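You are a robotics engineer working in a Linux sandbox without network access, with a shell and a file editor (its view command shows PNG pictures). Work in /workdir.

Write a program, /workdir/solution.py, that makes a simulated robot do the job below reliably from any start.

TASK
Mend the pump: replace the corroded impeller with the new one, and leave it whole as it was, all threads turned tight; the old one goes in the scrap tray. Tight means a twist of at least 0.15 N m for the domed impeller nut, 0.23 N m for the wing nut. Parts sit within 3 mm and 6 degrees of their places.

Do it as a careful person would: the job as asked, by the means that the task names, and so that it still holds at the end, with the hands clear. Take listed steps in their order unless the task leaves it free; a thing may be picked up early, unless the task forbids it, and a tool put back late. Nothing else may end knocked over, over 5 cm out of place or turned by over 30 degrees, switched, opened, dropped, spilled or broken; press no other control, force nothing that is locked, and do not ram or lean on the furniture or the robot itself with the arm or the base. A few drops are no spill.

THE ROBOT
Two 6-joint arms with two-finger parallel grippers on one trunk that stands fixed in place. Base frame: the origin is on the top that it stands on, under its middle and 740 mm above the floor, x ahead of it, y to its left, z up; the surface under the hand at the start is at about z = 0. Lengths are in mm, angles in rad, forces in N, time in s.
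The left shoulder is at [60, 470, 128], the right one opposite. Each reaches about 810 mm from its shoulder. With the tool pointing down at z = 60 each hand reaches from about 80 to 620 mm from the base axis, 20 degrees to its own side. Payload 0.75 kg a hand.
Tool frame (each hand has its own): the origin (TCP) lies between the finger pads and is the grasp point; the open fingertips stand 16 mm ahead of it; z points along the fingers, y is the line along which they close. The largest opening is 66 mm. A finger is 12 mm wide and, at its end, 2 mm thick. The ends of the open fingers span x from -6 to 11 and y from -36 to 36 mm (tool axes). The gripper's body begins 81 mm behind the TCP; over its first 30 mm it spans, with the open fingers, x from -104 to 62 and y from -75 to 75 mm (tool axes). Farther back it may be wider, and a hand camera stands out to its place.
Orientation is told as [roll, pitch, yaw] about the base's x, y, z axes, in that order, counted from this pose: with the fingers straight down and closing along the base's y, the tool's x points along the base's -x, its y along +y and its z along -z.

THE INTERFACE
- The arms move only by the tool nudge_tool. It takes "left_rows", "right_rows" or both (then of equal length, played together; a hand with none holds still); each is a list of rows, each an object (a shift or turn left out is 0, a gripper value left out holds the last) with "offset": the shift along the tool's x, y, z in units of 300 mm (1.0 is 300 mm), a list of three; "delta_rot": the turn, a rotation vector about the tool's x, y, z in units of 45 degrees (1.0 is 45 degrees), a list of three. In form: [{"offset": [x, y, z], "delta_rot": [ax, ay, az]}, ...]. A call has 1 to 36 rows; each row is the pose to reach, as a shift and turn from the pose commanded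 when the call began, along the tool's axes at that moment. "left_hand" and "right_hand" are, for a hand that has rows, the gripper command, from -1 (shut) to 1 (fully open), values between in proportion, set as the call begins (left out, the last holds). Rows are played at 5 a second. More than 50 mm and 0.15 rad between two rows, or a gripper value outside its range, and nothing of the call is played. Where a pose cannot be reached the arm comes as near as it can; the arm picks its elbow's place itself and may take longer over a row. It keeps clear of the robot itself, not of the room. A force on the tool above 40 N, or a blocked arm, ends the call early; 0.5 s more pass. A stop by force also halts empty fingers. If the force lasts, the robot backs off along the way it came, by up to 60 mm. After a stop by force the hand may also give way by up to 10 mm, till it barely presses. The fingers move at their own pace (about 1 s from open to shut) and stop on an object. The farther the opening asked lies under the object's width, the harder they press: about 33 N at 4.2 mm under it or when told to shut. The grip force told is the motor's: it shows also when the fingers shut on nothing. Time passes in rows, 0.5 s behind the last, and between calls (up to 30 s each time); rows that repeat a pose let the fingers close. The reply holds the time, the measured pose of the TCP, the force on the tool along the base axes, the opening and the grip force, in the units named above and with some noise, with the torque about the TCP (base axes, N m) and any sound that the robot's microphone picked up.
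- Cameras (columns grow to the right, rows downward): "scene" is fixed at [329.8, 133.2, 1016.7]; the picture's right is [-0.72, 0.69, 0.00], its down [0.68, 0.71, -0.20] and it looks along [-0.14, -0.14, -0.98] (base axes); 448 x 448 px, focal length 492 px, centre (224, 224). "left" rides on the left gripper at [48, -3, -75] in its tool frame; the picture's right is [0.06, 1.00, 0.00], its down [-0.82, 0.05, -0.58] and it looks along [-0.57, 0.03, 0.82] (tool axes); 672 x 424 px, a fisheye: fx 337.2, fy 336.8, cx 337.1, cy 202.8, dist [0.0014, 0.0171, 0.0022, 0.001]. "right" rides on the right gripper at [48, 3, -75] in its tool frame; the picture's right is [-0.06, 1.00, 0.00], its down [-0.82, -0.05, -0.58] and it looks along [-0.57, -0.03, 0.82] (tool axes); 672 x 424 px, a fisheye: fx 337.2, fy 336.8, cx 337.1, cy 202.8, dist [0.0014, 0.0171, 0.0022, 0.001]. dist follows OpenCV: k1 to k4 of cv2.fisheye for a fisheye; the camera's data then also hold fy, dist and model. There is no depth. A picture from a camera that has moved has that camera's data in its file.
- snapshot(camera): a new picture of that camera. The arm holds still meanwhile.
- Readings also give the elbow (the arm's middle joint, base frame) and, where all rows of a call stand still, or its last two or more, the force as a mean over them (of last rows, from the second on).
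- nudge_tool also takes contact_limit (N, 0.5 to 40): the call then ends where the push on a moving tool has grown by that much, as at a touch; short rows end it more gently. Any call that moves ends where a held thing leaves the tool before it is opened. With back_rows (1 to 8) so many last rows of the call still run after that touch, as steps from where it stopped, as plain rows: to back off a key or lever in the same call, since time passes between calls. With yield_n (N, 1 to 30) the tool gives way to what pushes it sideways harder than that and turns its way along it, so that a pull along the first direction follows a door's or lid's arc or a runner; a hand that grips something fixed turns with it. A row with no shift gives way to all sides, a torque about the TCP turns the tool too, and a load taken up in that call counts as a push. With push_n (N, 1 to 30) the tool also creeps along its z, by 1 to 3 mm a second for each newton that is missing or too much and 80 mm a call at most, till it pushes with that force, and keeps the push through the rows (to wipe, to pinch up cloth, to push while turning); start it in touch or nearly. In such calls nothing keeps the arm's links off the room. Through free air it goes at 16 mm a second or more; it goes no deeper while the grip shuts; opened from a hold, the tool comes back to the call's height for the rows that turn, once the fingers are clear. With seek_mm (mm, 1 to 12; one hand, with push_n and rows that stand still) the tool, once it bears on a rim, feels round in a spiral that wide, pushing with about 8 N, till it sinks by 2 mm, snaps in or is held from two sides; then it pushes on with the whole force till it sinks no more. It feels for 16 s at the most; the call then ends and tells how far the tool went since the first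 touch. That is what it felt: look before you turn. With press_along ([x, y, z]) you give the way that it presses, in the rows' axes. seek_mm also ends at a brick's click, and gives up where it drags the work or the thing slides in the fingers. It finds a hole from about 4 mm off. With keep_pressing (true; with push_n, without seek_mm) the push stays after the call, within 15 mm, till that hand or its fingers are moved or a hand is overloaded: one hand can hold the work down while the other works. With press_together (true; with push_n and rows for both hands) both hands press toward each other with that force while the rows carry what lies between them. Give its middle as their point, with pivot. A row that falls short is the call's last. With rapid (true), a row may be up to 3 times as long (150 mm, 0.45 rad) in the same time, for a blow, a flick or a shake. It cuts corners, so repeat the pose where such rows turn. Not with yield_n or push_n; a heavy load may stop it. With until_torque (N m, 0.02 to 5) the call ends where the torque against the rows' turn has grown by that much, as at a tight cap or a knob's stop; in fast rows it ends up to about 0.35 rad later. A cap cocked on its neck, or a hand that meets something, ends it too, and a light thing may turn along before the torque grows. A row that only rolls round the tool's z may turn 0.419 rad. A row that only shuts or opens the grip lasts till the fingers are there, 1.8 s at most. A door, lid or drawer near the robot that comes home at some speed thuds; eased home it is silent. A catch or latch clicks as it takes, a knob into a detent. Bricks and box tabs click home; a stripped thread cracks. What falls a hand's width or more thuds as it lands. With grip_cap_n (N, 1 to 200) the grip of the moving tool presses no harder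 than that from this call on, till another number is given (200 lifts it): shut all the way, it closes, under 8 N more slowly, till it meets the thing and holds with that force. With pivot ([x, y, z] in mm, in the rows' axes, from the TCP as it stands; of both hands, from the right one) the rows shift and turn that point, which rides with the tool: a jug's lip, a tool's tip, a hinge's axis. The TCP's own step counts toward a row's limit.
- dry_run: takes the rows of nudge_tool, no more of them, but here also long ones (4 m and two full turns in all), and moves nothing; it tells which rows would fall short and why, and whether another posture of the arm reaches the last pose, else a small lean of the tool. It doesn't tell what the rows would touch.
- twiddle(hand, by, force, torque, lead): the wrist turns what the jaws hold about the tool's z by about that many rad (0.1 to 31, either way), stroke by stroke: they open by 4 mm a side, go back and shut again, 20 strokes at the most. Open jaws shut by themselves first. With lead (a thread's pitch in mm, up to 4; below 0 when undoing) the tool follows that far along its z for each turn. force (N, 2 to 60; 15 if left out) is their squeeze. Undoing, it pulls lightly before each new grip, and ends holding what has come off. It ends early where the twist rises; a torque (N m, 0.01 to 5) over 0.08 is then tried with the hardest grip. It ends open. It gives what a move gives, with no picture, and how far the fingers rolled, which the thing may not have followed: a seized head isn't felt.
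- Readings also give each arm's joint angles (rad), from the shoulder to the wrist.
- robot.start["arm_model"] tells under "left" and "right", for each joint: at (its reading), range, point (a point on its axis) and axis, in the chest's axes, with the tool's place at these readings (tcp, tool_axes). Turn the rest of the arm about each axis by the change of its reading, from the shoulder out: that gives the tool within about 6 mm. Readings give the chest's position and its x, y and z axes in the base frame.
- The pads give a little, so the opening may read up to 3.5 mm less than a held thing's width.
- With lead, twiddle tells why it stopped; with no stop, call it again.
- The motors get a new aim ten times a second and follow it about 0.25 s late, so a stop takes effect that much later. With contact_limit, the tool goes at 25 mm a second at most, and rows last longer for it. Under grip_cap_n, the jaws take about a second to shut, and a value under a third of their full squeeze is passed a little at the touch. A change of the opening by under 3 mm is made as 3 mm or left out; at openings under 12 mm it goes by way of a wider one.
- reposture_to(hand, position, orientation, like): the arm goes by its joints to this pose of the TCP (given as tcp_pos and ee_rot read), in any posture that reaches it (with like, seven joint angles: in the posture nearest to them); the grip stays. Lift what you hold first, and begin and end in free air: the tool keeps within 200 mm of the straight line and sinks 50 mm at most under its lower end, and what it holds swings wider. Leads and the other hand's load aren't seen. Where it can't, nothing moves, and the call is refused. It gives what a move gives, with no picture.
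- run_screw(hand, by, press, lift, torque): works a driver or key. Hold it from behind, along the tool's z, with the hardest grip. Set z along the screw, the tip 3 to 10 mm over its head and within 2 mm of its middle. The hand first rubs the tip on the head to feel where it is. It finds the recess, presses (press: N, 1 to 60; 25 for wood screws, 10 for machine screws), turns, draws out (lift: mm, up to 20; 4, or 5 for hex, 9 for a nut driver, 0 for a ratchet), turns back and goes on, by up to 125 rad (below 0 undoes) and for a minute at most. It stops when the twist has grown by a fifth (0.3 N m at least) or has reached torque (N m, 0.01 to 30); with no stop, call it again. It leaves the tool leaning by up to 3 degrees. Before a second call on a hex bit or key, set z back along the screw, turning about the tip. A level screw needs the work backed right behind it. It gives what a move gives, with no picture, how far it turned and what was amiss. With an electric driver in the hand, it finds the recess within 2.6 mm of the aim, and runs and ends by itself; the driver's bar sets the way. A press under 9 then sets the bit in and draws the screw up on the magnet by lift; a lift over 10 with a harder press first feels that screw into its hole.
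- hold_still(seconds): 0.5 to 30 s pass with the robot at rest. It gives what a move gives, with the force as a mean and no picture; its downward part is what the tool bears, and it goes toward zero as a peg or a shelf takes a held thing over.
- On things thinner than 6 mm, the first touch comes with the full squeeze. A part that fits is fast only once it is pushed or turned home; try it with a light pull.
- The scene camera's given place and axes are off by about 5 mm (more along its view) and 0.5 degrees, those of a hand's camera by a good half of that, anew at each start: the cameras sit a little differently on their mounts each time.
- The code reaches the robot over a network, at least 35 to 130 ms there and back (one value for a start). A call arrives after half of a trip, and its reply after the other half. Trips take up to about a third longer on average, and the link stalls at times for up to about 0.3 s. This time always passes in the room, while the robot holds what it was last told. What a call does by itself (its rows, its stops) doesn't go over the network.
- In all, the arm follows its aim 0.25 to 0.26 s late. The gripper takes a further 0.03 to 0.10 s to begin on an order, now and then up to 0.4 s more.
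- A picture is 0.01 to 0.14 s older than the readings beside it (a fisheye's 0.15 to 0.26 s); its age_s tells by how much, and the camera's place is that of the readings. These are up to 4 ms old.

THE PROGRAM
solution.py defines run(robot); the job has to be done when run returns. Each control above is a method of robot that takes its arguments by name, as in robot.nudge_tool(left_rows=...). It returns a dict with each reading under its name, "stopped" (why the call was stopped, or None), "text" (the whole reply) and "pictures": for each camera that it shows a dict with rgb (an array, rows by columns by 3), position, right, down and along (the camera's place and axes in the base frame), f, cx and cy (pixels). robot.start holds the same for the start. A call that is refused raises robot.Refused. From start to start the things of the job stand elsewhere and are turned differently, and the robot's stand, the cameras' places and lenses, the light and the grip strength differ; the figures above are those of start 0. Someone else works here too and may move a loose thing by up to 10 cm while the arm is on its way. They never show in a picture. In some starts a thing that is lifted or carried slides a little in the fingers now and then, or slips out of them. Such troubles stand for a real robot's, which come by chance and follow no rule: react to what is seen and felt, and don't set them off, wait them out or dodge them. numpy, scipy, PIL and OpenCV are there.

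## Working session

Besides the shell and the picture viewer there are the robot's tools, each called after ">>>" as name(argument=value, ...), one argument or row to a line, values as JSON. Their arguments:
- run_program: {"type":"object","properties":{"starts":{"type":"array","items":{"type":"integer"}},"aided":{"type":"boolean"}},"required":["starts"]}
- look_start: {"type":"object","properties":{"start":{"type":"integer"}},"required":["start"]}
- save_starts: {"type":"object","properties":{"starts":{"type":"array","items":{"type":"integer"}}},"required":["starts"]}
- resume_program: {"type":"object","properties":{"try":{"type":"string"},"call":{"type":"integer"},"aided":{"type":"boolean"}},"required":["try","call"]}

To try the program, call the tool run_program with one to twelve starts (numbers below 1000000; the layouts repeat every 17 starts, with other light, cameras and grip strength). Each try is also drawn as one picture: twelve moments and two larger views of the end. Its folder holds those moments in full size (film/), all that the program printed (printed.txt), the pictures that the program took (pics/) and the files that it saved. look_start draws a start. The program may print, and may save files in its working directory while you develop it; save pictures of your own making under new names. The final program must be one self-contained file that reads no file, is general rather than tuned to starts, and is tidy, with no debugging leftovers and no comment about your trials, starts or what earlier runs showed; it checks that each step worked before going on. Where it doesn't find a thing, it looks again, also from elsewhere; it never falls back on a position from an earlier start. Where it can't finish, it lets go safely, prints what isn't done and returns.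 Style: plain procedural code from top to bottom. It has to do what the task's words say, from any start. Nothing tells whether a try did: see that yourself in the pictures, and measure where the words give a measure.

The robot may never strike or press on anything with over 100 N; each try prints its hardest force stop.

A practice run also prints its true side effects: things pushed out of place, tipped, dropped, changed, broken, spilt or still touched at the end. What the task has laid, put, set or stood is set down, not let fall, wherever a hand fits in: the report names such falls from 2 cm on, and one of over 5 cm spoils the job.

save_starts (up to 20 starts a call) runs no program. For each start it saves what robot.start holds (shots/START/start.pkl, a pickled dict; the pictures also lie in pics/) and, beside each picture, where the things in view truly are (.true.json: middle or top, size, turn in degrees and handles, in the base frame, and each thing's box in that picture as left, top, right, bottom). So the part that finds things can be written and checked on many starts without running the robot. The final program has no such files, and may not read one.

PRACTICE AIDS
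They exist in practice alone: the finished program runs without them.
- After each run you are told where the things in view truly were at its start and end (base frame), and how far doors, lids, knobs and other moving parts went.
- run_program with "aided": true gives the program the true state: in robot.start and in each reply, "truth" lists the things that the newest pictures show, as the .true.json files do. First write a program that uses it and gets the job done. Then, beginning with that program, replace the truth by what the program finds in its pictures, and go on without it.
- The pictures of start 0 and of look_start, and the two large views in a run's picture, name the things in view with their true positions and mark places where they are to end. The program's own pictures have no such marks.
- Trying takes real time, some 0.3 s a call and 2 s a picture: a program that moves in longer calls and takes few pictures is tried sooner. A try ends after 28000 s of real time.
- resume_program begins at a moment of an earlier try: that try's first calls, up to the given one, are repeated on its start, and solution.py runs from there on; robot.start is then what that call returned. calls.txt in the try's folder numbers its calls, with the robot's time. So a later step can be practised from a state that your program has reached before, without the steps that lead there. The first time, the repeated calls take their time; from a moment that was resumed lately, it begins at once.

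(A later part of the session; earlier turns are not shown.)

```bash
cd /workdir/dev; sed -n 1,520p main.py
```

```text
KEYED_BORE = shape([KEYWAY, BORE], middle=(0, 0, 20))
TRAY = shape([loop(corners(-75, 75, -65, 65), z, 18) for z in (0, 32)] + [loop(corners(-72, 72, -62, 62), z, 18) for z in (4, 32)],
             [prism(corners(*c), 0, 32) for c in ((-75, 75, -65, -62), (-75, 75, 62, 65), (-75, -72, -65, 65), (72, 75, -65, 65))]
             + [prism(corners(-75, 75, -65, 65), -3, 4)], middle=(0, 0, 16))
MARK = np.array([(x, y, 29.8) for x in (-1, 0, 1) for y in (-40, -37, -34)])
PITCH = 1.25
THREAD = 12 * PI
STUD_TOP = 138.0
PAD = 13.5


def bulk(*posts):
    """Points on the flanks and tops of upright posts (x, y, radius, height), to keep clear of."""
    rings = []
    for x, y, r, top in posts:
        rings += [((x, y), r, z) for z in np.linspace(0, top, int(top / 15) + 2)] + [((x, y), s, top) for s in np.arange(r, 0, -12)]
    return np.vstack([arc(c, r, z, int(r / 1.6) + 4)[:, :3] for c, r, z in rings])


def grid(x0, x1, y0, y1, step=10):
    x, y = np.mgrid[x0:x1:step, y0:y1:step]
    return np.dstack([x, y, 0 * x]).astype(float)


MOTOR_BULK = np.vstack([bulk((0, 0, 46, 97), (0, -48, 21, 73), *[(*c, 7, 12) for c in BOLTS]), lozenge(96)[::3, :3], lozenge(85)[::3, :3],
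                        grid(-66, 67, -61, 62, 11).reshape(-1, 3) + [0, 0, 6]]
                       + [line((x, 0, 96), (x, 0, STUD_TOP + 3), 8)[:, :3] for x in (-STUD - 4, 0, STUD + 4)])


def grasp(pinch, ahead=0.0, yaw=0.0, tilt=0.0, deep=0.0):
    """The tool's pose in the frame of a part that it pinches so high above its foot, so far ahead along the tool's x and so much deeper than its pads."""
    return frame([0, 0, pinch], rot([0, 0, yaw]) @ DOWN @ rot([0, tilt, 0])) @ frame([-ahead, 0, deep - PAD])


def holds(pinch, ahead, width, yaws, tilts, cost=0.0, deep=0.0):
    return [SimpleNamespace(T=grasp(pinch, ahead, yaw, tilt, deep), width=width, leeway=2.5, cost=cost + abs(tilt)) for yaw in yaws for tilt in tilts]


def list_things():
    """What is known of each thing: `rests` are the ways it can lie, `tips` the leans from which it rocks upright,
    `period` is the turn after which it looks alike and `faint` the least score of a good fit."""
    def thing(name, seat=None, mounted=True, rests=(frame(),), tips=(0.2,), faint=0.45, **kind):
        return SimpleNamespace(name=name, seat=seat, mounted=mounted, rests=rests, tips=tips, faint=faint,
                               T=None, hand=None, held=None, lost=False, left=0.0, turn=0.0, **kind)
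    any_way, along, across, rolls = np.arange(24) * PI / 12, (0, PI), (-PI / 2, PI / 2), (0, -0.2, 0.2, -0.38, 0.38)
    slight, steep, all_round = (0, -0.2, 0.2, -0.36, 0.36), (-0.5, 0.5, -0.65, 0.65, -0.76, 0.76, -0.89), np.arange(-21, 21) * 0.15
    wing = dict(shape=WING_NUT, colour='brass', area=330, bulk=bulk((0, 0, 17, 22)), room=42, period=PI, threaded=True, pinch=5.5, width=15.7, opening=42,
                holds=holds(5.5, 0, 15.7, along, [0]) + holds(7, 3, 15.7, along, all_round, 3)
                + holds(16, 3, 33, np.add.outer(across, rolls).ravel(), all_round, 5, 2.6) + holds(15, 3, 33, across, all_round, 7, -1),
                rests=[frame(R=rot([a, 0, 0]) @ rot([0, 0, b])) for a, b in [(0, 0)] + [(PI / 2, b) for b in rolls] + [(2.1, 0), (PI, 0)]], tips=(0.15, 0.3, 0.45))
    impeller = dict(shape=IMPELLER, area=2200, bulk=bulk((0, 0, 28, 10), (0, 0, 11, 20)), room=48, period=PI / 3, threaded=False, pinch=17.0, opening=42,
                    holds=holds(17, 3, 22.3, any_way, slight + steep) + holds(5, 3, 55, any_way[::2], PI + np.array(slight + steep), 3),
                    rests=[frame(), frame(R=DOWN)])
    S.wings = [thing('wing nut', (x, 0, 127), **wing) for x, _ in STUDS]
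    S.casing = thing('casing', (0, 0, 96), shape=CASING, colour='blue', area=8000, room=82, period=PI, threaded=False,
                     bulk=bulk((0, 0, 44, 29), (0, 0, 18, 57), (0, 55, 12, 25), *[(*c, 12, 31) for c in STUDS]), pinch=37.5, opening=55,
                     holds=holds(37.5, 2.5, 35.3, across, slight[:3]) + holds(37.5, 2.5, 35.3, along, slight[:3], 0.5) + holds(44, 3, 35.3, any_way[::2], slight + steep, 3))
    S.dome = thing('domed nut', (0, 0, 127), shape=DOMED_NUT, colour='steel', area=380, bulk=bulk((0, 0, 10, 19)), room=42, period=0.1,
                   threaded=True, pinch=6.3, width=18.6, opening=35, faint=0.38, tips=(0.15, 0.3, 0.45),
                   holds=holds(6.3, 0, 18.6, any_way, [0]) + holds(7.5, 3, 18.6, any_way[::2], all_round, 3, 1.0),
                   rests=[frame(R=rot([a, 0, 0])) for a in (0, PI / 2, PI)])
    S.old = thing('corroded impeller', (0, 0, 107), colour='green', faint=0.33, **impeller)
    S.new = thing('new impeller', (0, 0, 107), False, colour='brass', faint=0.4, tips=(0.3, 0.7, 1.0, 1.15, 1.27), **impeller)
    S.tray = thing('scrap tray', None, False, shape=TRAY, colour='red', area=17000, room=110, period=PI,
                   bulk=np.vstack([TRAY.edges[:, :3], bulk((0, 0, 50, 4))]))
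    S.things = [*S.wings, S.casing, S.dome, S.old, S.new, S.tray]
    S.clutter, S.wood, S.main = np.zeros((0, 3)), {}, None


def load(hand):
    return next((part for part in S.things if part.hand == hand), None)


def seat(part, above=0.0):
    return pump_pose() @ frame(np.add(part.seat, [0, 0, above]))


def where(part):
    """A thing's pose: in a hand, on the pump (a nut has `left` radians to go to its seat) or where it was last seen."""
    if part.hand:
        return tool(part.hand) @ part.held
    return swung(seat(part, np.clip(part.left, 0, THREAD) * PITCH / (2 * PI)), part.turn) if part.mounted else part.T


def pump_shape():
    """The pump as it now stands."""
    pieces = [(MOTOR, frame())]
    if S.casing.mounted:
        pieces += [(CASING, frame(S.casing.seat))] + [(WING_HUB, inv(pump_pose()) @ where(nut)) for nut in S.wings if nut.mounted]
    else:
        pieces += [(FLANGE, frame())] + [(SHAFT, frame())] * (not S.old.mounted and not S.new.mounted)
    return joined(*pieces)


# ---------------------------------------------------------------- seeing

def look_up(pic, image, P):
    """The image's values where the picture shows the points P, and which of them it shows."""
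    C = apply(inv(pic.pose), P)
    uv = project(pic, C)
    shown = in_picture(pic, uv) & (C[:, 2] > 0) & ~hidden(C, np.zeros(3), pic.blocks)
    u, v = np.where(shown[:, None], uv, 0).round().astype(int).T
    return image[v, u], shown


def tints(pic):
    """Red over green, green over blue, and brightness, as logarithms."""
    if pic.tints is None:
        red, green, blue = cv2.split(np.log(cv2.GaussianBlur(pic.rgb.astype(np.float32), (0, 0), 1.2) + 6))
        pic.tints = np.dstack([red - green, green - blue, green])
    return pic.tints


def learn_wood(pics):
    """The bench's tint in each camera, from which all colours are counted."""
    for camera in {pic.hand for pic in pics}:
        samples = [look_up(pic, tints(pic), grid(40, 280, -380, 380).reshape(-1, 3)) for pic in pics if pic.hand == camera]
        S.wood[camera] = np.median(np.vstack([values[shown] for values, shown in samples]), 0)


def coloured(pic, colour):
    red, yellow, light = cv2.split(tints(pic) - S.wood[pic.hand])
    masks = {'blue': red + yellow < -0.6, 'red': red > 0.35, 'brass': (yellow > 0.22) & (red < 0.35) | (pic.rgb[..., 0] > 250),
             'green': (red < -0.16) & (yellow > -0.2), 'grey': (red + yellow < -0.14) & (red + yellow > -0.6)}
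    masks['steel'] = masks['grey'] & (light > -0.55)
    return (masks[colour] if colour in masks else ~np.any([*masks.values(), light < -1.4], 0)).astype(np.uint8)


def blobs(pic, colour, area, z):
    """Where patches of this colour and of about this area lie, if they are at the height z."""
    mask = coloured(pic, colour)
    v, u = np.mgrid[0:mask.shape[0]:4, 0:mask.shape[1]:4]
    ground = apply(inv(pic.pose), on_level(pic, np.c_[u.ravel(), v.ravel()] + 1.5, 0))
    mask = mask * cv2.resize(np.uint8(~hidden(ground, np.zeros(3), pic.blocks).reshape(u.shape)), mask.shape[::-1], interpolation=cv2.INTER_NEAREST)
    _, _, stats, middles = cv2.connectedComponentsWithStats(cv2.morphologyEx(mask, cv2.MORPH_CLOSE, np.ones((3, 3))))
    P = on_level(pic, middles, z)
    size = stats[:, 4] * (norm(P - pic.pose[:3, 3], axis=1) / pic.f[0]) ** 2 / area
    return P[(size > 0.3) & (size < 2.2) & (stats[:, 4] > 40) & (np.abs(P[:, 0] - 150) < 400) & (np.abs(P[:, 1]) < 560)]


def fit_near(pic, thing, poses, reach, spread, tries=4):
    """The best fit of a shape near any of these poses, with its own pose in the base frame."""
    fit = search(pic, [inv(pic.pose) @ T for T in poses], thing, reach, spread, tries)
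    fit.pose = pic.pose @ fit.T
    return fit


def middle(thing):
    return apply(where(thing), thing.shape.middle)


def settled(T, thing):
    """The pose T, tipped about the thing's middle into the way that it lies on a flat top, unless it leans on something."""
    if thing is S.dome and abs(T[2, 2]) < 0.98:
        T = T @ upright([0, 0, 0], np.arctan2(-T[2, 0], T[2, 1]))
    ups = [a * rest[2, :3] for rest in thing.rests for a in ([1, 1, 1], [-1, -1, 1])]
    tip = np.cross(max(ups, key=lambda up: up @ T[2, :3]), T[2, :3])
    return T @ twist(np.r_[0, 0, 0, tip], thing.shape.middle) if norm(tip) < 0.12 or in_the_open(thing, T) else T


def in_the_open(thing, T):
    """Whether a thing at T has nothing near it to lean on."""
    return not S.main or cKDTree(obstacles(thing)[:, :2]).query(apply(T, thing.bulk)[:, :2])[0].min() > 8


def lying_at(thing, p, step):
    """All ways in which a thing can lie with its middle at the point p."""
    poses = [swung(rest, a) for rest in thing.rests for a in np.arange(0, thing.period if abs(rest[2, 2]) > 0.9 else 2 * PI, step)]
    return [frame(p - apply(T, thing.shape.middle)) @ T for T in poses]


def see_pump(pic):
    """Fit the pump in a hand's picture and learn from it how that arm and the pump stand to each other."""
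    own, blocks = 14 * HANDS.index(pic.hand), pic.blocks
    S.P[own:own + 8, own:own + 8] += 6e-4 ** 2 * np.eye(8)
    thing, slack = pump_shape(), np.array([0.5, 0.5, 0.4, 0.003, 0.003, 0.003])
    expect = lambda x: inv(camera_pose(pic, x)) @ pump_pose(x)
    T, H = foresee(expect, thing.middle)
    spread = H @ S.P @ H.T + np.diag(np.square(2 * slack))
    doubt = np.sqrt(np.diag(spread))
    reach = int(np.clip(3 * doubt[:3].max() * pic.f[0] / norm(apply(T, thing.middle)), 12, 70))
    draws = S.dice.multivariate_normal(np.zeros(6), spread, int(np.clip(2000 * doubt[3:].max() - 20, 0, 90)))
    fit = search(pic, [T] + [T @ twist(x, thing.middle) for x in draws], thing, reach, spread, 2 + len(draws) // 10)
    miss = untwist(inv(T) @ fit.T, thing.middle)
    if fit.score < 0.45 + 0.001 * len(draws) or fit.count < 60 or miss @ np.linalg.solve(spread, miss) > 40:
        return False
    learn(expect, fit, thing.middle, slack)
    place_camera(pic)
    pic.blocks = blocks
    return True


def marked_side(pics, T):
    """The casing's pose T or its half turn, whichever has the yellow mark in the right place."""
    yellow = []
    for pose in (T, swung(T, PI)):
        samples = [look_up(pic, tints(pic)[..., 1], apply(pose, MARK)) for pic in pics]
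        yellow.append(max([values[shown].mean() for values, shown in samples if shown.any()], default=0.3))
    return T if yellow[0] >= yellow[1] else swung(T, PI)


def keyed_side(pic, T):
    """Of the six poses in which the impeller's vanes look alike, the one that puts the keyway where the picture has it."""
    poses = [T @ upright([0, 0, 0], k * PI / 3) for k in range(6)]
    return max(poses, key=lambda pose: refine(pic, inv(pic.pose) @ pose, KEYED_BORE, [0.2] * 3 + [0.005] * 3, (1, 1)).score)


def find_pump(pics):
    fits = [(fit_near(pic, pump_shape(), [upright([*p[:2], 0], a) for a in np.arange(0, PI, 0.2)], 30, [10, 10, 10, 0.07, 0.07, 0.1]), pic)
            for pic in pics for p in blobs(pic, 'blue', 10000, 105)]
    fits.sort(key=lambda f: -f[0].merit)
    if not fits or fits[0][0].score < 0.5:
        return False
    S.x[28:31] = *apply(fits[0][0].pose, [0, 0, 110])[:2], heading(fits[0][0].pose)
    seen = [pic for _, pic in fits if see_pump(pic)]
    for pic in pics:
        place_camera(pic)
    S.x[30] = heading(marked_side(seen, seat(S.casing)))
    return {pic.hand for pic in seen} == set(HANDS)


def shows(pic, colour, P):
    """The share of the points P that have this colour, of those that the picture shows; and those that have not."""
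    has, shown = look_up(pic, coloured(pic, colour), P)
    return (has[shown].sum() + 1) / (shown.sum() + 1), P[shown & (has == 0)]


def contrast(pic, thing, T):
    """How much more of the thing's colour the picture has inside its outline at T than in a ring round it."""
    centre = apply(T, thing.shape.middle)
    spokes = apply(T, thing.shape.edges[::3, :3]) - centre
    ring = arc(O, 1.25 * norm(spokes, axis=1).max(), 0, 30)[:, :3] @ np.linalg.svd([centre - pic.pose[:3, 3]])[2][::-1]
    return shows(pic, thing.colour, centre + 0.7 * spokes)[0] - shows(pic, thing.colour, centre + ring)[0]


def without_others(pic, thing):
    """The picture with the other known things of this colour blocked out."""
    view = SimpleNamespace(**vars(pic))
    for other in S.things:
        if other is not thing and other.colour == thing.colour and not other.lost and not other.hand and where(other) is not None:
            fit = fit_near(pic, other.shape, [where(other)], 15, [4, 4, 3, 0.02, 0.02, 0.1], 1)
            T, margin = (fit.T, 1.0) if fit.score > other.faint and fit.count > 90 else (inv(pic.pose) @ where(other), 4.0)
            view.blocks = view.blocks + [solid(apply(T, other.shape.edges[::3, :3]), margin)]
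    return view


def fit_loose(pic, thing, poses, reach, shift, any_lean):
    """Fit a loose thing near these poses, leaving out what the pump hides; with `any_lean`, however it may lean on its neighbours."""
    view = SimpleNamespace(**vars(pic))
    if norm(poses[0][:2, 3] - pump_pose()[:2, 3]) > 12:
        view.blocks = pic.blocks + moved_solids(inv(pic.pose) @ pump_pose(), pump_shape().solids)
    fit = fit_near(view, thing.shape, poses, reach, [shift, shift, 3, 0.025, 0.025, 0.1], 3 + 2 * len(thing.rests))
    for size in (0.25, 0.5, 0.25, 0.12) if any_lean and not in_the_open(thing, fit.pose) else ():
        draws = S.dice.normal(0, 1, (max(80, len(poses)), 6)) * [2, 2, 4, size, size, size]
        poses = [poses[k % len(poses)] @ twist(x, thing.shape.middle) for k, x in enumerate(draws)]
        other = fit_near(view, thing.shape, poses, reach, [5, 5, 5, 0.2, 0.2, 0.2], 10)
        fit = other if other.merit > fit.merit + 2 else fit
        poses = [fit.pose]
    fit.score += min(0.3 * (contrast(view, thing, fit.pose) - 0.6), 0.08)
    fit.merit = (fit.score - 0.25) * fit.count
    return fit


def find(thing, pics, ruled_out=(), near=None, within=np.inf):
    """Find a thing on the bench or on top of the pump by its colour and outline, so far at most from the point `near`."""
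    barred = cKDTree(np.vstack([S.clutter[S.clutter[:, 2] > 90], S.robot_bulk[S.robot_bulk[:, 2] < 40]])[:, :2])
    best, most = None, -np.inf
    for pic in pics:
        pic = without_others(pic, thing)
        for top in (0,) if thing.T is None else (0, 100, 112, 126):
            for p in blobs(pic, thing.colour, thing.area, top + thing.shape.middle[2]):
                away = 0 if near is None else norm(p[:2] - near[:2])
                possible = norm(p[:2] - pump_pose()[:2, 3]) < 70 if top else barred.query(p[:2])[0] > 9
                if possible and away < within and sum(norm(p - q) < 20 for q in ruled_out) < 2:
                    fit = fit_loose(pic, thing, lying_at(thing, p, 0.22), int(0.3 * thing.room), 8, False)
                    if fit.score > thing.faint - 0.08 and fit.count > 40 and fit.merit - 0.05 * away > most:
                        best, most = fit, fit.merit - 0.05 * away
    if best:
        thing.T = settled(best.pose, thing)
    return best is not None


def see_loose(pic, thing, wide=False):
    """Fit a thing near where it is thought to lie; with `wide`, whichever way it lies."""
    pic = without_others(pic, thing)
    fit = fit_loose(pic, thing, [thing.T], 24, 4, False)
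    if wide:
        other = fit_loose(pic, thing, lying_at(thing, middle(thing), 0.18), 40, 4, True)
        fit = other if other.merit > fit.merit + 5 or fit.score < thing.faint else fit
    if fit.score < thing.faint or fit.count < 50:
        return False
    thing.T = settled(keyed_side(pic, fit.pose) if wide and thing is S.new else fit.pose, thing)
    if wide and thing is S.casing:
        thing.T = marked_side([pic], thing.T)
    return True


def look(hand):
    """A picture from a hand, which also shows anew how its load sits in the fingers."""
    pic, part = snapshot(hand), load(hand)
    if part:
        slides = [twist(np.array([0, 0, dz, 0, a, 0]), np.array([3, 0, PAD])) for dz in (0, 4) for a in (-0.3, -0.12, 0, 0.12, 0.3)]
        fits = [fit_near(pic, part.shape, [pic.tool @ part.held], 12, [2, 2, 2, 0.02, 0.02, 0.06], 2),
                fit_near(pic, part.shape, [pic.tool @ slide @ part.held for slide in slides], 30, [4, 4, 4, 0.1, 0.1, 0.1], 5)]
        for fit in sorted(fits, key=lambda f: -f.merit - 8 * (f is fits[0])):
            held = inv(pic.tool) @ fit.pose
            if fit.score > part.faint and abs(held[1, 2]) < 0.1 and abs(apply(held, [0, 0, part.pinch])[1]) < 2.5:
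                part.held = held
                break
        pic.blocks += moved_solids(inv(pic.mount) @ part.held, part.shape.solids)
    return pic


# ---------------------------------------------------------------- room to move

def shoulder(hand):
    return apply(S.chest, S.arms[hand].points[1])


def bearing(hand, p):
    d = p[:2] - shoulder(hand)[:2]
    return np.arctan2(d[1], d[0])


def posture(hand, T):
    """How much of the arm's length a pose of the tool takes, and how far it bends the wrist."""
    arm = S.arms[hand]
    upper, fore = norm(arm.points[2] - arm.points[1]), norm(arm.points[4] - arm.points[2])
    d = apply(T @ inv(arm.tool), arm.points[4]) - shoulder(hand)
    slope = np.arcsin(d[2] / norm(d)) - np.arccos(np.clip((fore ** 2 + d @ d - upper ** 2) / (2 * fore * norm(d)), -1, 1))
    return norm(d) / (upper + fore), np.arccos(np.r_[d[:2] / norm(d[:2]) * np.cos(slope), np.sin(slope)] @ T[:3, 2])


def robot_bulk():
    """The trunk's foot and leaning mast, and the feet of the arms."""
    mast = [arc((-15 - 0.322 * (z - 137), 0), 22, z, 12)[:, :3] for z in range(137, 480, 15)]
    feet = [(*shoulder(hand)[:2], r, top) for hand in HANDS for r, top in ((105, 30), (60, 170))]
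    return np.vstack([bulk((0, 0, 45, 110), (-5, 0, 30, 140), *feet), *mast])


def map_bench(pics):
    """Note what else stands on the bench: where no picture shows it bare. The wider a thing's foot, the taller it is taken to be."""
    cells = grid(-300, 560, -520, 521)
    taken = np.ones(cells.shape[:2], bool)
    for pic in pics:
        bare, shown = look_up(pic, cv2.erode(coloured(pic, 'bare'), np.ones((5, 5))), cells.reshape(-1, 3))
        taken &= ~(shown & (bare > 0)).reshape(taken.shape)
    S.clutter = np.zeros((0, 3))
    taken &= cKDTree(obstacles()[:, :2]).query(cells[..., :2])[0] > 22
    taken = cv2.morphologyEx(cv2.morphologyEx(np.uint8(taken), cv2.MORPH_OPEN, np.ones((3, 3))), cv2.MORPH_CLOSE, np.ones((7, 7)))
    cells[..., 2] = np.minimum(15 + 19 * cv2.distanceTransform(taken, cv2.DIST_L2, 3), 270)
    S.clutter = cells[taken > 0]


def obstacles(*leave_out, pump=True):
    placed = [apply(where(thing), thing.bulk) for thing in S.things
              if thing not in leave_out and not thing.hand and not thing.lost and (pump or not thing.mounted)]
    return np.vstack([S.robot_bulk, S.clutter, *placed] + ([apply(pump_pose(), MOTOR_BULK)] if pump else []))


def hand_boxes(opening, between):
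    """The hand as boxes (x, y either way and z, each from and to); the fingers leave a gap of `between`."""
    side, inner = opening / 2, max(between / 2, 0)
    return np.array([[-4.5, 10.3, inner, side + 6, 8, 16.3], [-8.5, 12.5, inner, side + 10.5, -3, 8], [-17, 18, inner, side + 20, -28, -3],
                     [-24, 21, 0, side + 31, -78, -28], [-30, 32, 0, 76, -100, -78],
                     [-118, -30, 0, 28, -140, -88], [32, 64, 0, 10, -100, -70], [-35, 35, 0, 35, -230, -100]])


def distances(T, opening, points, between=0.0):
    """How far the nearer points are from the hand at the pose T."""
    x0, x1, y0, y1, z0, z1 = hand_boxes(opening, between).T[..., None]
    x, y, z = apply(inv(T), points[norm(points[:, :2] - T[:2, 3], axis=1) < 220]).T
    return np.sqrt((x - np.clip(x, x0, x1)) ** 2 + (abs(y) - np.clip(abs(y), y0, y1)) ** 2 + (z - np.clip(z, z0, z1)) ** 2).min(0)


def clearance(T, opening, points, between=0.0):
    """The room round the hand at the pose T, with the bench counted in, which the fingertips may all but touch."""
    x0, x1, _, y1, _, z1 = np.vstack([hand_boxes(opening, 0)[3:], [-1.3, 8.5, 0, opening / 2, 0, 16.3]]).T
    lowest = T[2, 3] + np.minimum(x0 * T[2, 0], x1 * T[2, 0]) - y1 * abs(T[2, 1]) + z1 * T[2, 2]
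    return min(distances(T, opening, points, between).min(initial=30), lowest[:-1].min(), 30 * (lowest[-1] > 0.5))


def tall_clutter():
    """The cells of clutter that may belong to something tall."""
    tall = S.clutter[S.clutter[:, 2] > 90, :2]
    return S.clutter[cKDTree(tall).query(S.clutter[:, :2])[0] < 60] if len(tall) else S.clutter[:0]


def level(part=None):
    """The height at which the TCP passes over the pump with this part."""
    return (168 if S.casing.mounted else 160) + PAD + (part.pinch if part else 5)


def upward_wrist(T):
    """Whether the fingers point down, more or less, and close about level."""
    return T[2, 2] < -0.37 and abs(T[2, 1]) < 0.4


def unease(hand, T, opening, points, walls):
    """How badly a pose suits a hand that comes down and in along its fingers; infinite where it cannot be taken."""
    if not upward_wrist(T):
        return np.inf
    out = backed(T, 50)
    high = at_height(out, max(level(), out[2, 3])) if T[2, 2] < -0.9 else raised(out, 35)
    reach, bend = np.array([posture(hand, pose) for pose in (T, high)]).T
    wound = abs(wrap(heading(T) - bearing(hand, T[:3, 3])))
    if reach.max() > 0.975 or wound > 2.75 or bend.max() > 2.12 or bend.min() < 0.3:
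        return np.inf
    room = min(clearance(pose, opening, points, opening - 26) for pose in (T, backed(T, 12), backed(T, 25), out, raised(out, 45)))
    crowding = np.count_nonzero(distances(T, opening, walls * [1, 1, 0] + [0, 0, T[2, 3] + 95]) < 15)
    strain = 20 * max(reach.max() - 0.88, 0) + 3 * max(0.7 - bend.min(), 0) + 0.1 * wound + 4 * (1 + T[2, 2]) + 5 * abs(T[2, 1])
    return np.inf if room < 2 else 0.003 * (30 - room) ** 2 + 12 / room + 0.05 * crowding + strain


def home(hand):
    return downward(shoulder(hand) * [1, 0.85, 0] + [250, 0, 320])


def within_reach(hand, T):
    start = home(hand)
    q = solve_arm(hand, start, S.arms[hand].at)
    return q is not None and route(hand, T, 60, start, q) is not None


def clear_way(hand, path, points):
    """Whether the hand and its load keep clear of the points along a path."""
    part, tree = load(hand), cKDTree(points)
    poses = [true_pose(hand, q, S.x)[0] for q in path]
    return all(clearance(T, 66, points) > 5 and (not part or tree.query(apply(T @ part.held, part.bulk))[0].min() > 10) for T in poses)


def way_to(hand, goal):
    """A path up, across and down to the goal, no higher than it takes to keep clear of everything; None if there is none."""
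    start = tool(hand)
    miss = gap(start, goal)
    if (norm(miss[:2]) < 20 or norm(miss[:3]) < 45) and norm(miss[3:]) < 0.2:
        path = route(hand, goal, 15)
        return path and path + path[-1:] * (len(path) > 1)
    points, top = obstacles() if S.main else S.robot_bulk, level(load(hand))
    low = [(z, 0) for z in (top - 105, top - 70) if max(start[2, 3], goal[2, 3]) < z + 25]
    for z, outward in low + [(top, 0), (top, 40), (top + 35, 0), (top + 35, 80), (top + 70, 0)]:
        up, over = (at_height(T, max(T[2, 3], z)) for T in (start, goal))
        half = frame((up[:3, 3] + over[:3, 3]) / 2 + [outward, 0, 0], up[:3, :3])
        path, at = [S.arms[hand].q], start
        for stop in [up] + [half] * bool(outward) + [over, goal]:
            leg = route(hand, stop, 35, at, path[-1])
            if leg is None or stop is not up and stop is not goal and not clear_way(hand, leg[:-1], points):
                break
            path, at = path + (leg + leg[-1:]) * bool(norm(gap(at, stop)) > 1e-6), stop
        else:
            return path[1:]
    return None


def travel(hand, goal, opening=None):
    """Go to the goal by a clear way; the other hand makes way first."""
    other = HANDS[1 - HANDS.index(hand)]
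    if S.main and norm(tool(other)[:3, 3] - home(other)[:3, 3]) > 40 and norm(goal[:3, 3] - home(hand)[:3, 3]) > 1:
        travel(other, home(other))
    path = way_to(hand, goal)
    if not path:
        raise Mishap(f'the {hand} hand finds no clear way to {goal[:3, 3].round()}')
    play(hand, path + path[-1:], opening=None if load(hand) else opening)


def free_spot(part, hands):
    """A piece of bare bench near the pump and away from the edges, in reach of these hands, with room for the part and the gripper."""
    points = obstacles(part)
    for first in (S.casing, S.dome):
        if first is part:
            break
        if first.mounted:
            points = np.vstack([points, bulk((*free_spot(first, hands)[:2], first.room - 20, 30))])
    ground = ConvexHull(np.vstack([S.robot_bulk[S.robot_bulk[:, 2] < 1], apply(pump_pose(), MOTOR_BULK), apply(S.tray.T, S.tray.bulk)])[:, :2])
    cells = grid(-100, 450, -450, 451).reshape(-1, 3)
    overhang = (cells[:, :2] @ ground.equations[:, :2].T + ground.equations[:, 2]).max(1) + 0.6 * part.room
    spare = cKDTree(points[:, :2]).query(cells[:, :2])[0] - part.room
    head_room = cKDTree(np.vstack([points[points[:, 2] > 80], tall_clutter()])[:, :2]).query(cells[:, :2])[0]
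    reach = np.array([norm(cells[:, :2] - shoulder(hand)[:2], axis=1) for hand in hands])
    cost = (norm(cells - pump_pose()[:3, 3], axis=1) / 100 + np.maximum(20 - spare, 0) / 20 + np.maximum(130 - head_room, 0) / 25
            + np.maximum(reach.max(0) - 450, 0) / 30 + np.maximum(220 - reach.min(0), 0) / 30
            + np.maximum(overhang, 0) / 60 + np.maximum(60 - cells[:, 0], 0) / 30)
    cost[(spare < 0) | (head_room < 60) | (reach.max(0) > 525) | (overhang > 100)] = np.inf
    if not np.isfinite(cost).any():
        raise Failed(f'there is no room to set the {part.name} down')
    return cells[cost.argmin()]


# ---------------------------------------------------------------- looking for things

def look_round(hand, p, z, back=0.0):
    """Pictures four ways round from above the point p, as far as the hand can get there."""
    yaws = bearing(hand, np.array(p)) + np.array([-0.75, -0.25, 0.25, 0.75]) * PI
    if wrap(heading(tool(hand)) - bearing(hand, tool(hand)[:3, 3])) > 0:
        yaws = yaws[::-1]
    for yaw in yaws:
        T = downward([*p[:2], z], yaw) @ frame([back, 0, 0])
        if way_to(hand, T):
            travel(hand, T, 66)
            yield look(hand)


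def views(p):
    """Pictures of the bench round the point p from ever more places."""
    hands = sorted(HANDS, key=lambda hand: norm(shoulder(hand)[:2] - p[:2]))
    yield from look_round(hands[0], p, 225, 30)
    for hand in hands:
        yield from look_round(hand, shoulder(hand) * [1, 0.5, 0] + [90, 0, 0], 320)
    yield snapshot('scene')


def inspect(part):
    """Look at a part from close by, to see exactly how it lies."""
    points, walls, p = obstacles(part), tall_clutter(), middle(part)
    screen = moved_solids(pump_pose(), pump_shape().solids) if norm(p[:2] - pump_pose()[:2, 3]) > 12 else []
    options = []
    for away, tilt in ((58, 0), (58, 0.5), (58, -0.5), (110, 0), (110, 0.5), (110, -0.5), (170, 0)):
        for hand in HANDS:
            for yaw in np.arange(12) * PI / 6:
                T = backed(downward(p, yaw) @ frame(R=rot([0, tilt, 0])), away)
```

```bash
cd /workdir/dev; sed -n 520,1081p main.py
```

```text
                T = backed(downward(p, yaw) @ frame(R=rot([0, tilt, 0])), away)
                cost = unease(hand, T, part.opening, points, walls) + posture(hand, T)[0] + away / 25 + S.dice.random()
                cost += abs(tilt) + 0.3 * abs(wrap(yaw - heading(tool(hand))))
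                if np.isfinite(cost):
                    options.append((cost + 20 * hidden(apply(part.T, part.bulk), (T @ S.arms[hand].mount)[:3, 3], screen).mean(), hand, T))
    for _, hand, T in sorted(options, key=lambda option: option[0])[:12]:
        if within_reach(hand, T) and way_to(hand, T):
            travel(hand, T, part.opening)
            return see_loose(look(hand), part, wide=True)
    return False


def back_on_pump(pic, part):
    """Whether a part that was let go has come to rest on its stud or shaft."""
    heights = (0, 7.7) if part.threaded else (0,)
    turns = np.arange(0, part.period, 0.25) if part.threaded else (0,)
    fit = fit_near(pic, part.shape, [swung(seat(part, z), a) for z in heights for a in turns], 8, [1, 1, 3, 0.02, 0.02, 0.1])
    off = apply(inv(seat(part)) @ fit.pose, [0, 0, 0])
    if fit.score < part.faint + 0.03 or norm(off[:2]) > 2.5 or off[2] > heights[-1] + 6:
        return False
    part.mounted, part.left = True, max(off[2], 0) * 2 * PI / PITCH * part.threaded
    part.turn = (heading(fit.pose) - heading(seat(part))) * part.threaded
    return True


def hunt(thing):
    """Find a thing that is not where it was thought to be."""
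    thing.lost, ruled_out = True, []
    p = pump_pose()[:3, 3] if thing.T is None else middle(thing)
    near_seat = thing.seat is not None and norm(seat(thing)[:2, 3] - p[:2]) < 15
    for count, pic in enumerate(views(p)):
        if pic.hand and near_seat and see_pump(pic) and back_on_pump(pic, thing):
            break
        if find(thing, [pic], ruled_out, p, 200 if count < 4 else np.inf):
            ruled_out.append(middle(thing))
            if thing is S.tray or inspect(thing):
                break
    else:
        raise Failed(f'the {thing.name} is nowhere to be seen')
    thing.lost = False


def survey():
    """Calibrate the cameras, find the pump, the tray and the new impeller, and map the bench."""
    S.robot_bulk = robot_bulk()
    calibrated = {hand: calibrate_mount(picture(S.now['pictures'][hand], hand)) for hand in HANDS}
    for hand in HANDS:
        travel(hand, home(hand))
    pics = [snapshot('scene')]
    for place in ([90, 0, 0], [190, 0, 0]):
        for hand in HANDS:
            for pic in look_round(hand, shoulder(hand) * [1, 0.5, 0] + place, 320):
                calibrated[hand] = calibrated[hand] or calibrate_mount(pic)
                place_camera(pic)
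                pics.append(pic)
            travel(hand, home(hand))
        learn_wood(pics)
        if all(calibrated.values()) and find_pump(pics[1:]):
            break
    else:
        raise Failed('the pump was not found')
    S.main = min(HANDS, key=lambda hand: norm(shoulder(hand) - pump_pose()[:3, 3]))
    for thing in (S.tray, S.new):
        thing.lost = not find(thing, pics)
    map_bench(pics)
    if S.tray.lost:
        hunt(S.tray)
    if S.new.lost or not inspect(S.new):
        hunt(S.new)


# ---------------------------------------------------------------- picking and placing

def over_seat(part, T):
    return norm(T[:2, 3] - seat(part)[:2, 3]) < 5


def underside(part, T):
    return apply(T, part.shape.edges[:, :3])[:, 2].min()


def surroundings(part, T):
    """What the hand has to keep clear of when the part is at T."""
    points = obstacles(part, pump=not over_seat(part, T))
    return points[points[:, 2] > underside(part, T) + 2]


def askew(part, held):
    """Whether a part sits in the fingers so that it cannot be fitted: too steeply, or a nut off the wrist's axis."""
    if part.threaded:
        return held[2, 2] > -np.cos(0.08) or abs(held[0, 3]) > 2.9 or held[2, 3] > PAD + part.pinch + 4
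    return held[2, 2] > -np.cos(0.45)


def spread_for(part, width):
    return min(66, max(part.opening, width + 14))


def targets(part, held, spot):
    """Poses for a part that sits so in the fingers, each with its cost. With no spot, they are on its seat.
    On a spot, upright is best, then a lean from which it rocks upright, then any other way that it can lie."""
    yaws = np.arange(12) * PI / 6
    if spot is None:
        return [] if askew(part, held) else [(0, swung(seat(part), yaw)) for yaw in (yaws if part.threaded else [0])]
    out = []
    for rest in part.rests:
        for tip in {0.0} | {side * tip for tip in (part.tips if rest is part.rests[0] else part.tips[:2]) for side in (-1, 1)}:
            T = rest @ frame(R=rot(tip * held[1, :3]))
            T[:3, 3] -= [*apply(T, part.shape.middle)[:2], underside(part, T)]
            if upward_wrist(T @ inv(held)):
                out += [(25 * (1 - rest[2, 2]) + 8 * abs(tip), upright(spot, yaw) @ T) for yaw in yaws]
    return sorted(out, key=lambda target: target[0])


def best_target(part, hand, held, width, spot, turned_from, limit=np.inf):
    """Of the part's targets, the one that suits the hand best, with its cost; None if none costs less than the limit."""
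    points, walls, best = surroundings(part, seat(part) if spot is None else frame(spot)), tall_clutter(), None
    for cost, T in targets(part, held, spot):
        pose = T @ inv(held)
        if cost < limit:
            cost += unease(hand, pose, spread_for(part, width), points, walls) + 0.1 * abs(wrap(heading(pose) - turned_from))
            if cost < limit and within_reach(hand, pose) and within_reach(hand, backed(pose, 55)):
                limit, best = cost, T
    return best, limit


def rough_holds(part, T):
    """Holds that take a nut by its middle however it lies, only to get it into the open."""
    out = []
    for yaw in np.arange(24) * PI / 12:
        P = apply(upright([0, 0, 0], -yaw) @ T, part.shape.edges[:, :3])
        centre = upright([0, 0, 0], yaw) @ frame([P[:, 0].mean(), (P[:, 1].min() + P[:, 1].max()) / 2, P[:, 2].min()])
        out += [SimpleNamespace(T=inv(T) @ centre @ grasp(7.5, 3, 0, tilt), width=np.ptp(P[:, 1]), leeway=30, cost=10 + S.dice.random())
                for tilt in np.arange(-5, 7) * 0.15]
    return out


def plan(part, hand, spot, rough=False):
    """The hold that best suits the part both where it is and at its target, with its cost; None if there is none."""
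    source, walls = where(part), tall_clutter()
    if abs(underside(part, source)) < 4:
        source = raised(source, -underside(part, source))
    points = surroundings(part, source)
    ways = [(unease(hand, source @ hold.T, spread_for(part, hold.width), points, walls) + hold.cost, hold)
            for hold in (rough_holds(part, source) if rough else part.holds) if spot is not None or not askew(part, inv(hold.T))]
    best, least = None, np.inf
    for cost, hold in sorted(ways, key=lambda way: way[0]):
        pose = source @ hold.T
        if cost < least:
            target, more = best_target(part, hand, inv(hold.T), hold.width, spot, heading(pose), least - cost)
            if target is not None and within_reach(hand, pose) and within_reach(hand, backed(pose, 55)):
                best, least = hold, cost + more
    return best, least


def target_now(part, spot):
    """The best target for the part as it is now held."""
    return best_target(part, part.hand, part.held, S.now[part.hand + '_width'], spot, heading(tool(part.hand)))[0]


def shut_on(hand, width, under=2.5, over=2.5):
    found = relax(hand, 5, opening=0)[hand + '_width']
    if not max(width - under, 6) < found < width + over:
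        raise Mishap(f'the fingers closed to {found} mm instead of {width}')


def take_over(part, hand, T):
    """Note that the hand now carries the part, which stands at T."""
    part.hand, part.held, part.mounted, part.lost = hand, inv(tool(hand)) @ T, False, False
    weigh_anew(hand, part)
    look(hand)


def weigh_anew(hand, part):
    """A load changes how far the arm droops and sags."""
    change = 0.008 if part is S.casing else 0.003
    S.arms[hand].doubt[1:5, 0, 0] += change ** 2
    own = 14 * HANDS.index(hand) + 6
    S.P[own:own + 2, own:own + 2] += (change / 4) ** 2 * np.eye(2)


def take(part, hand, hold):
    """Pick a part up or pull it off the pump."""
    for away in (34 if part.mounted else 50, 16):
        T = where(part)
        travel(hand, backed(T @ hold.T, away), spread_for(part, hold.width))
        pic = look(hand)
        if part.mounted:
            see_pump(pic)
        elif not see_loose(pic, part, wide=part.threaded and away > 16):
            part.lost = True
            raise Mishap(f'the {part.name} is not where it was')
        if norm(gap(T, where(part))[3:]) > 0.5:
            raise Mishap(f'the {part.name} lies otherwise than it seemed')
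    T = where(part)
    move(hand, T @ hold.T, 6)
    trim(hand, T @ hold.T, 1.0)
    part.lost = not part.mounted
    shut_on(hand, hold.width, hold.leeway)
    take_over(part, hand, T)
    start = tool(hand)
    if over_seat(part, T):
        move(hand, raised(start, 50 if part is S.casing else 36), 4, free=False)
    else:
        move(hand, raised(backed(start, 40), 5), 12)
    if tool(hand)[2, 3] < start[2, 3] + (38 if part is S.casing else 20):
        raise Mishap('it does not come away')


def press(hand, step):
    """Lower the hand in short steps, so that it never presses hard, until it goes no farther."""
    start = tool(hand)
    for _ in range(12):
        z = tool(hand)[2, 3]
        move(hand, at_height(start, z - step), 2.5, free=False)
        if tool(hand)[2, 3] > z - 0.3 * step:
            return


def release(part):
    """Let go of a part that stands on something, and draw back."""
    hand = part.hand
    relax(hand, 2)
    part.T, part.hand = settled(where(part), part), None
    relax(hand, 4, opening=spread_for(part, S.now[hand + '_width']))
    weigh_anew(hand, part)
    move(hand, backed(tool(hand), 32), 10)


def hover(part, T, above):
    travel(part.hand, raised(T, above) @ inv(part.held))
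    return look(part.hand)


def set_down(part, T):
    """Stand the held part at T, by touch, and see that it stands there."""
    hand = part.hand
    hover(part, T, 14)
    move(hand, raised(T, 4) @ inv(part.held), 6)
    press(hand, 4.5)
    if abs(where(part)[2, 3] - T[2, 3]) > 6:
        raise Mishap('it does not come to stand')
    release(part)
    if not see_loose(look(hand), part, wide=T[2, 2] < 0.995):
        hunt(part)


def put_aside(part, hands):
    """Set the held part down on a free piece of bench that these hands can reach."""
    T = target_now(part, free_spot(part, hands))
    if T is None:
        raise Failed(f'the {part.name} cannot be set down')
    bare, taken = shows(hover(part, T, 60), 'bare', bulk((*T[:2, 3], part.room - 12, 0)))
    if bare < 0.7 and len(taken) > 8:
        S.clutter = np.vstack([S.clutter, taken + [0, 0, 40]])
        raise Mishap('its place on the bench is taken')
    set_down(part, T)


def fetch(part, spot, hands=HANDS):
    """Get the part into one of these hands so that it can be brought to the spot or, with none, to its seat,
    by way of the bench if need be; gives its pose there."""
    for _ in range(6):
        if part.hand:
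            target = target_now(part, spot) if part.hand in hands else None
            if target is not None:
                return target
            put_aside(part, {part.hand, S.main})
        if part.lost:
            hunt(part)
        if part.mounted and part.threaded:
            unscrew(part)
            continue
        ways = [(hand, *plan(part, hand, spot)) for hand in hands]
        for rough in (False, True)[:1 + part.threaded]:
            if not any(hold for _, hold, _ in ways):
                ways = [(hand, *plan(part, hand, free_spot(part, {hand, S.main}), rough)) for hand in HANDS]
        hand, hold, _ = min(ways, key=lambda way: way[2] + (way[0] != S.main))
        if hold is None:
            raise Failed(f'no hand can get at the {part.name}')
        hold.cost += 2
        take(part, hand, hold)
        hold.cost -= 2
    raise Failed(f'the {part.name} cannot be brought to its place')


def line_up(part, goal, z):
    """Bring the held part over its seat, its foot at the height z; goal(z) gives the tool's pose by what is known so far."""
    hand, seen = part.hand, False
    if part is S.casing:
        aside = (shoulder(hand) - pump_pose()[:3, 3]) * [1, 1, 0]
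        travel(hand, frame(100 * aside / norm(aside)) @ goal(z + 18))
        seen = see_pump(look(hand))
    for above in (12, 3):
        travel(hand, goal(z + above))
        seen = see_pump(look(hand)) or seen
        if askew(part, part.held):
            raise Mishap(f'the {part.name} has slid in the fingers')
    if not seen:
        raise Mishap('the pump cannot be made out')
    move(hand, goal(z), 4)
    trim(hand, goal(z), 2.5, part.held[:3, 3])


# ---------------------------------------------------------------- threads

def nut_pose(part, yaw, ahead=0.0):
    return downward(apply(where(part), [0, 0, part.pinch + PAD]), yaw) @ frame([-ahead, 0, 0])


def see_wings(pic, part, turns):
    """Find which way a wing nut on its stud is turned, of about these turns from how it was thought to be."""
    fit = fit_near(pic, part.shape, [swung(where(part), a) for a in turns], 12, [1.5, 1.5, 2, 0.015, 0.015, 0.1])
    if fit.score < 0.35:
        raise Mishap('its wings cannot be made out')
    part.turn = heading(fit.pose) - heading(seat(part))
    return heading(fit.pose)


def sweep(part, wings=None):
    """The lower yaw of a half turn over a nut that the wrist can make, as near along its wings as may be."""
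    hand, points = S.main, obstacles(pump=False)
    ways = [(yaw, 0) for yaw in np.arange(24) * PI / 12] if wings is None else [
        (wings + k * PI + off, off) for k in (0, 1) for off in np.arange(-4, 5) * 0.06]
    options = []
    for low, off in ways:
        wound = abs(wrap(S.arms[hand].q[5] - spin(hand) * (low + PI / 2 - heading(tool(hand)))))
        room = min(clearance(downward(apply(seat(part), [0, 0, 19]), low + a), part.opening, points) for a in np.linspace(0, PI, 7))
        options.append((100 * (wound + PI / 2 > 2.95) + 0.01 * (30 - room) ** 2 + 3 * abs(off) + 0.3 * wound, low))
    return min(options)[1]


def regrip(part, low, angle, ahead=0.0):
    """Open, roll to this angle of the sweep, centre the hand on the nut if it has strayed, and shut."""
    hand = S.main
    roll(hand, wrap(heading(tool(hand)) - low - PI / 2) + PI / 2 - angle, wait=3, opening=part.opening)
    goal = nut_pose(part, low + angle, ahead)
    if norm(apply(tool(hand), [0, 0, PAD]) - apply(goal, [0, 0, PAD])) > 1.5:
        trim(hand, goal, 1.0)
    shut_on(hand, part.width, over=8)


def lag(part, low):
    """How far a wing nut's wings have strayed from the ends of the sweep."""
    return 0.0 if part is S.dome else np.clip(wrap(heading(where(part)) - low, PI), -0.1, 0.1)


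def stroke(part, angle, step=0.39, **options):
    """Turn the gripped nut along its thread; gives the twist felt at the end."""
    before = heading(tool(S.main))
    reply = roll(S.main, angle, PITCH, step, **options)
    if reply[S.main + '_width'] < 10:
        raise Mishap('the fingers slid off the nut')
    part.left -= angle
    part.turn += heading(tool(S.main)) - before
    return reply[S.main + '_torque'][2] * np.sign(angle)


def comes_away(hand):
    """Pull lightly: whether the gripped nut follows."""
    start = tool(hand)
    move(hand, raised(start, 3), 3, free=False)
    if tool(hand)[2, 3] > start[2, 3] + 1.6:
        return True
    relax(hand)
    return False


def unscrew(part):
    """Take a nut off its thread; it ends in the hand."""
    hand, winged = S.main, part is not S.dome
    travel(hand, raised(nut_pose(part, bearing(hand, seat(part)[:3, 3]) + 0.6), 45), part.opening)
    pic = look(hand)
    see_pump(pic)
    low = sweep(part, see_wings(pic, part, np.arange(0, PI, 0.18)) if winged else None)
    travel(hand, raised(nut_pose(part, low), 28))
    if not see_pump(look(hand)):
        raise Mishap('the pump cannot be made out')
    move(hand, nut_pose(part, low), 7)
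    trim(hand, nut_pose(part, low), 1.0)
    if winged:
        shut_on(hand, part.width)
        stroke(part, -1.2, 0.12)
        angle = wrap(see_wings(look(hand), part, np.arange(-5, 2) * 0.14) - low - 1, PI) + 1
        regrip(part, low, np.clip(angle, 0, 1.5))
        stroke(part, np.clip(angle, 0, 1.5) - PI)
        part.left -= 1.2 - angle
    else:
        for tries in range(10):
            regrip(part, low, 0, 2.5)
            if stroke(part, -0.5, 0.15, about=2.5) < 0.14 and tries:
                break
            part.left -= 0.3
    while part.left < THREAD + 8 * PI:
        regrip(part, low, 0)
        stroke(part, lag(part, low) - PI)
        if part.left > THREAD - 1 and comes_away(hand):
            move(hand, raised(tool(hand), 10), 3, free=False)
            return take_over(part, hand, tool(hand) @ inv(grasp(part.pinch, 0, heading(tool(hand)) - heading(where(part)))))
    raise Failed(f'the {part.name} does not come off')


def run_down(part, low, step, rise):
    """Turn a nut in, in these steps near its seat, until the twist has risen by so much; gives the twist of the free thread."""
    idle, angle = [], 0.0
    while part.left > -3 * PI:
        if angle < 0.05:
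            regrip(part, low, PI)
            angle = PI + lag(part, low)
        turn = min(angle, max(part.left - 0.5, step))
        twist_felt = stroke(part, turn, until_torque=0.35) if turn > step else stroke(part, turn, step)
        angle -= turn
        if len(idle) > 2 and twist_felt > np.median(idle) + rise:
            if part.left > 2 * PI:
                raise Mishap('it binds before its seat')
            return np.median(idle)
        if turn > step:
            idle.append(twist_felt)
    raise Mishap('it does not come to bear')


def tighten_dome(part, low, idle):
    """The round nut slips in the fingers, so it gets their full twist in short strokes, each from a new grip."""
    firm = 0
    for tries in range(10):
        regrip(part, low, 1.0, 2.5)
        firm += stroke(part, 0.5, 0.15, about=2.5) > idle + 0.18
        if firm >= 3 and tries >= 3:
            break
    if not firm:
        print('The domed nut slips in the fingers and may not be tight enough.')


# ---------------------------------------------------------------- the job

def lay_aside(part):
    if part.lost:
        hunt(part)
    if part.mounted or part.hand or not in_the_open(part, part.T):
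        fetch(part, free_spot(part, [S.main]), [S.main])
        put_aside(part, [S.main])


def scrap(part):
    if S.tray.lost:
        hunt(S.tray)
    T = fetch(part, np.array([*S.tray.T[:2, 3], 4]))
    if shows(hover(part, T, 110), 'red', bulk((*T[:2, 3], 45, 4)))[0] < 0.8:
        S.tray.lost = True
        raise Mishap('the tray is not where it was')
    set_down(part, T)


def push_on(part):
    """Slide the impeller over its key, or the casing over its studs, down to the seat."""
    fetch(part, None)
    hand = part.hand
    for x, y, turn in ((0, 0, 0), (0, 0, 0), (0.7, 0, 0.06), (-0.7, 0, -0.06), (0, 0.7, -0.12), (0, -0.7, 0.12)):
        offset = upright([x, y, 0], turn if part is S.new else 0.1 * turn)
        goal = lambda z: at_height(seat(part), z) @ offset @ inv(part.held)
        line_up(part, goal, STUD_TOP + 4)
        if part is S.new:
            move(hand, goal(129), 4)
            trim(hand, goal(129), 2.5, part.held[:3, 3])
        press(hand, 7)
        look(hand)
        if where(part)[2, 3] < part.seat[2] + 2.5:
            break
        move(hand, at_height(tool(hand), goal(STUD_TOP + 10)[2, 3]), 4, free=False)
    else:
        put_aside(part, {hand, S.main})
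        part.lost = True
        raise Mishap('it does not go down to its seat')
    release(part)
    if not back_on_pump(look(hand), part):
        part.lost = True
        raise Mishap('it does not sit on its seat')


def screw_on(part):
    """Start a nut on its thread, run it down and tighten it."""
    hand = S.main
    fetch(part, None, [hand])
    low = sweep(part)
    for x, y in ((0, 0), (0, 0), (0.8, 0), (-0.8, 0), (0, 0.8), (0, -0.8)):
        goal = lambda z: downward([*seat(part)[:2, 3], z], low + PI) @ frame([x, y, 0] - part.held[:3, 3])
        line_up(part, goal, STUD_TOP + 3)
        press(hand, 5)
        if where(part)[2, 3] < STUD_TOP - 1.5:
            roll(hand, PI, PITCH, 0.2)
            relax(hand)
            if not comes_away(hand):
                break
        move(hand, raised(tool(hand), 14), 4, free=False)
    else:
        put_aside(part, [hand])
        part.lost = True
        raise Mishap('it does not catch the thread')
    part.turn = heading(where(part)) - heading(seat(part))
    part.hand, part.mounted, part.left = None, True, THREAD - PI
    if part is S.dome:
        tighten_dome(part, low, run_down(part, low, 0.4, 0.12))
    else:
        run_down(part, low, 0.12, 0.36)
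    part.left = 0.0
    relax(hand, 4, opening=part.opening)
    move(hand, raised(tool(hand), 32), 10)
    if not back_on_pump(look(hand), part):
        raise Mishap('it does not sit on its seat')
    part.left = 0.0


def back_off():
    """After a mishap: open the empty hands and rise clear."""
    for hand in HANDS:
        if tool(hand)[2, 3] < level(load(hand)) - 5:
            if not load(hand):
                relax(hand, 4, opening=max(41, S.now[hand + '_width'] + 12))
            move(hand, raised(tool(hand), min(50, level(load(hand)) - tool(hand)[2, 3])), 6, free=False)


def persist(step, *arguments):
    """Do a step, over again after each mishap."""
    for tries in range(8):
        try:
            if tries:
                back_off()
            return step(*arguments)
        except Mishap as mishap:
            print(f'Mishap: {mishap}.')
    raise Failed('it went wrong too often')


def clear_away():
    """Set down whatever is still held and take both hands out of the way."""
    for hand in HANDS:
        if load(hand):
            put_aside(load(hand), [hand])
    back_off()
    for hand in HANDS:
        travel(hand, home(hand))


def run(robot):
    wake(robot)
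    list_things()
    steps = [('find the pump, the new impeller and the scrap tray', survey)]
    steps += [(f'take the {part.name} off', lay_aside, part) for part in (*S.wings, S.casing, S.dome)]
    steps += [('put the corroded impeller in the scrap tray', scrap, S.old), ('fit the new impeller', push_on, S.new),
              ('screw the domed nut on', screw_on, S.dome), ('put the casing back', push_on, S.casing)]
    steps += [('screw a wing nut on', screw_on, nut) for nut in S.wings] + [('take the hands clear', clear_away)]
    try:
        while steps:
            persist(*steps[0][1:])
            steps.pop(0)
        print('The pump is mended.')
    except (Failed, robot.Refused) as trouble:
        print(f'Stopped: {trouble}. Not done: ' + '; '.join(step[0] for step in steps[:-1]) + '.')
        try:
            persist(clear_away)
        except (Failed, robot.Refused):
            print('The hands could not be taken clear.')
```

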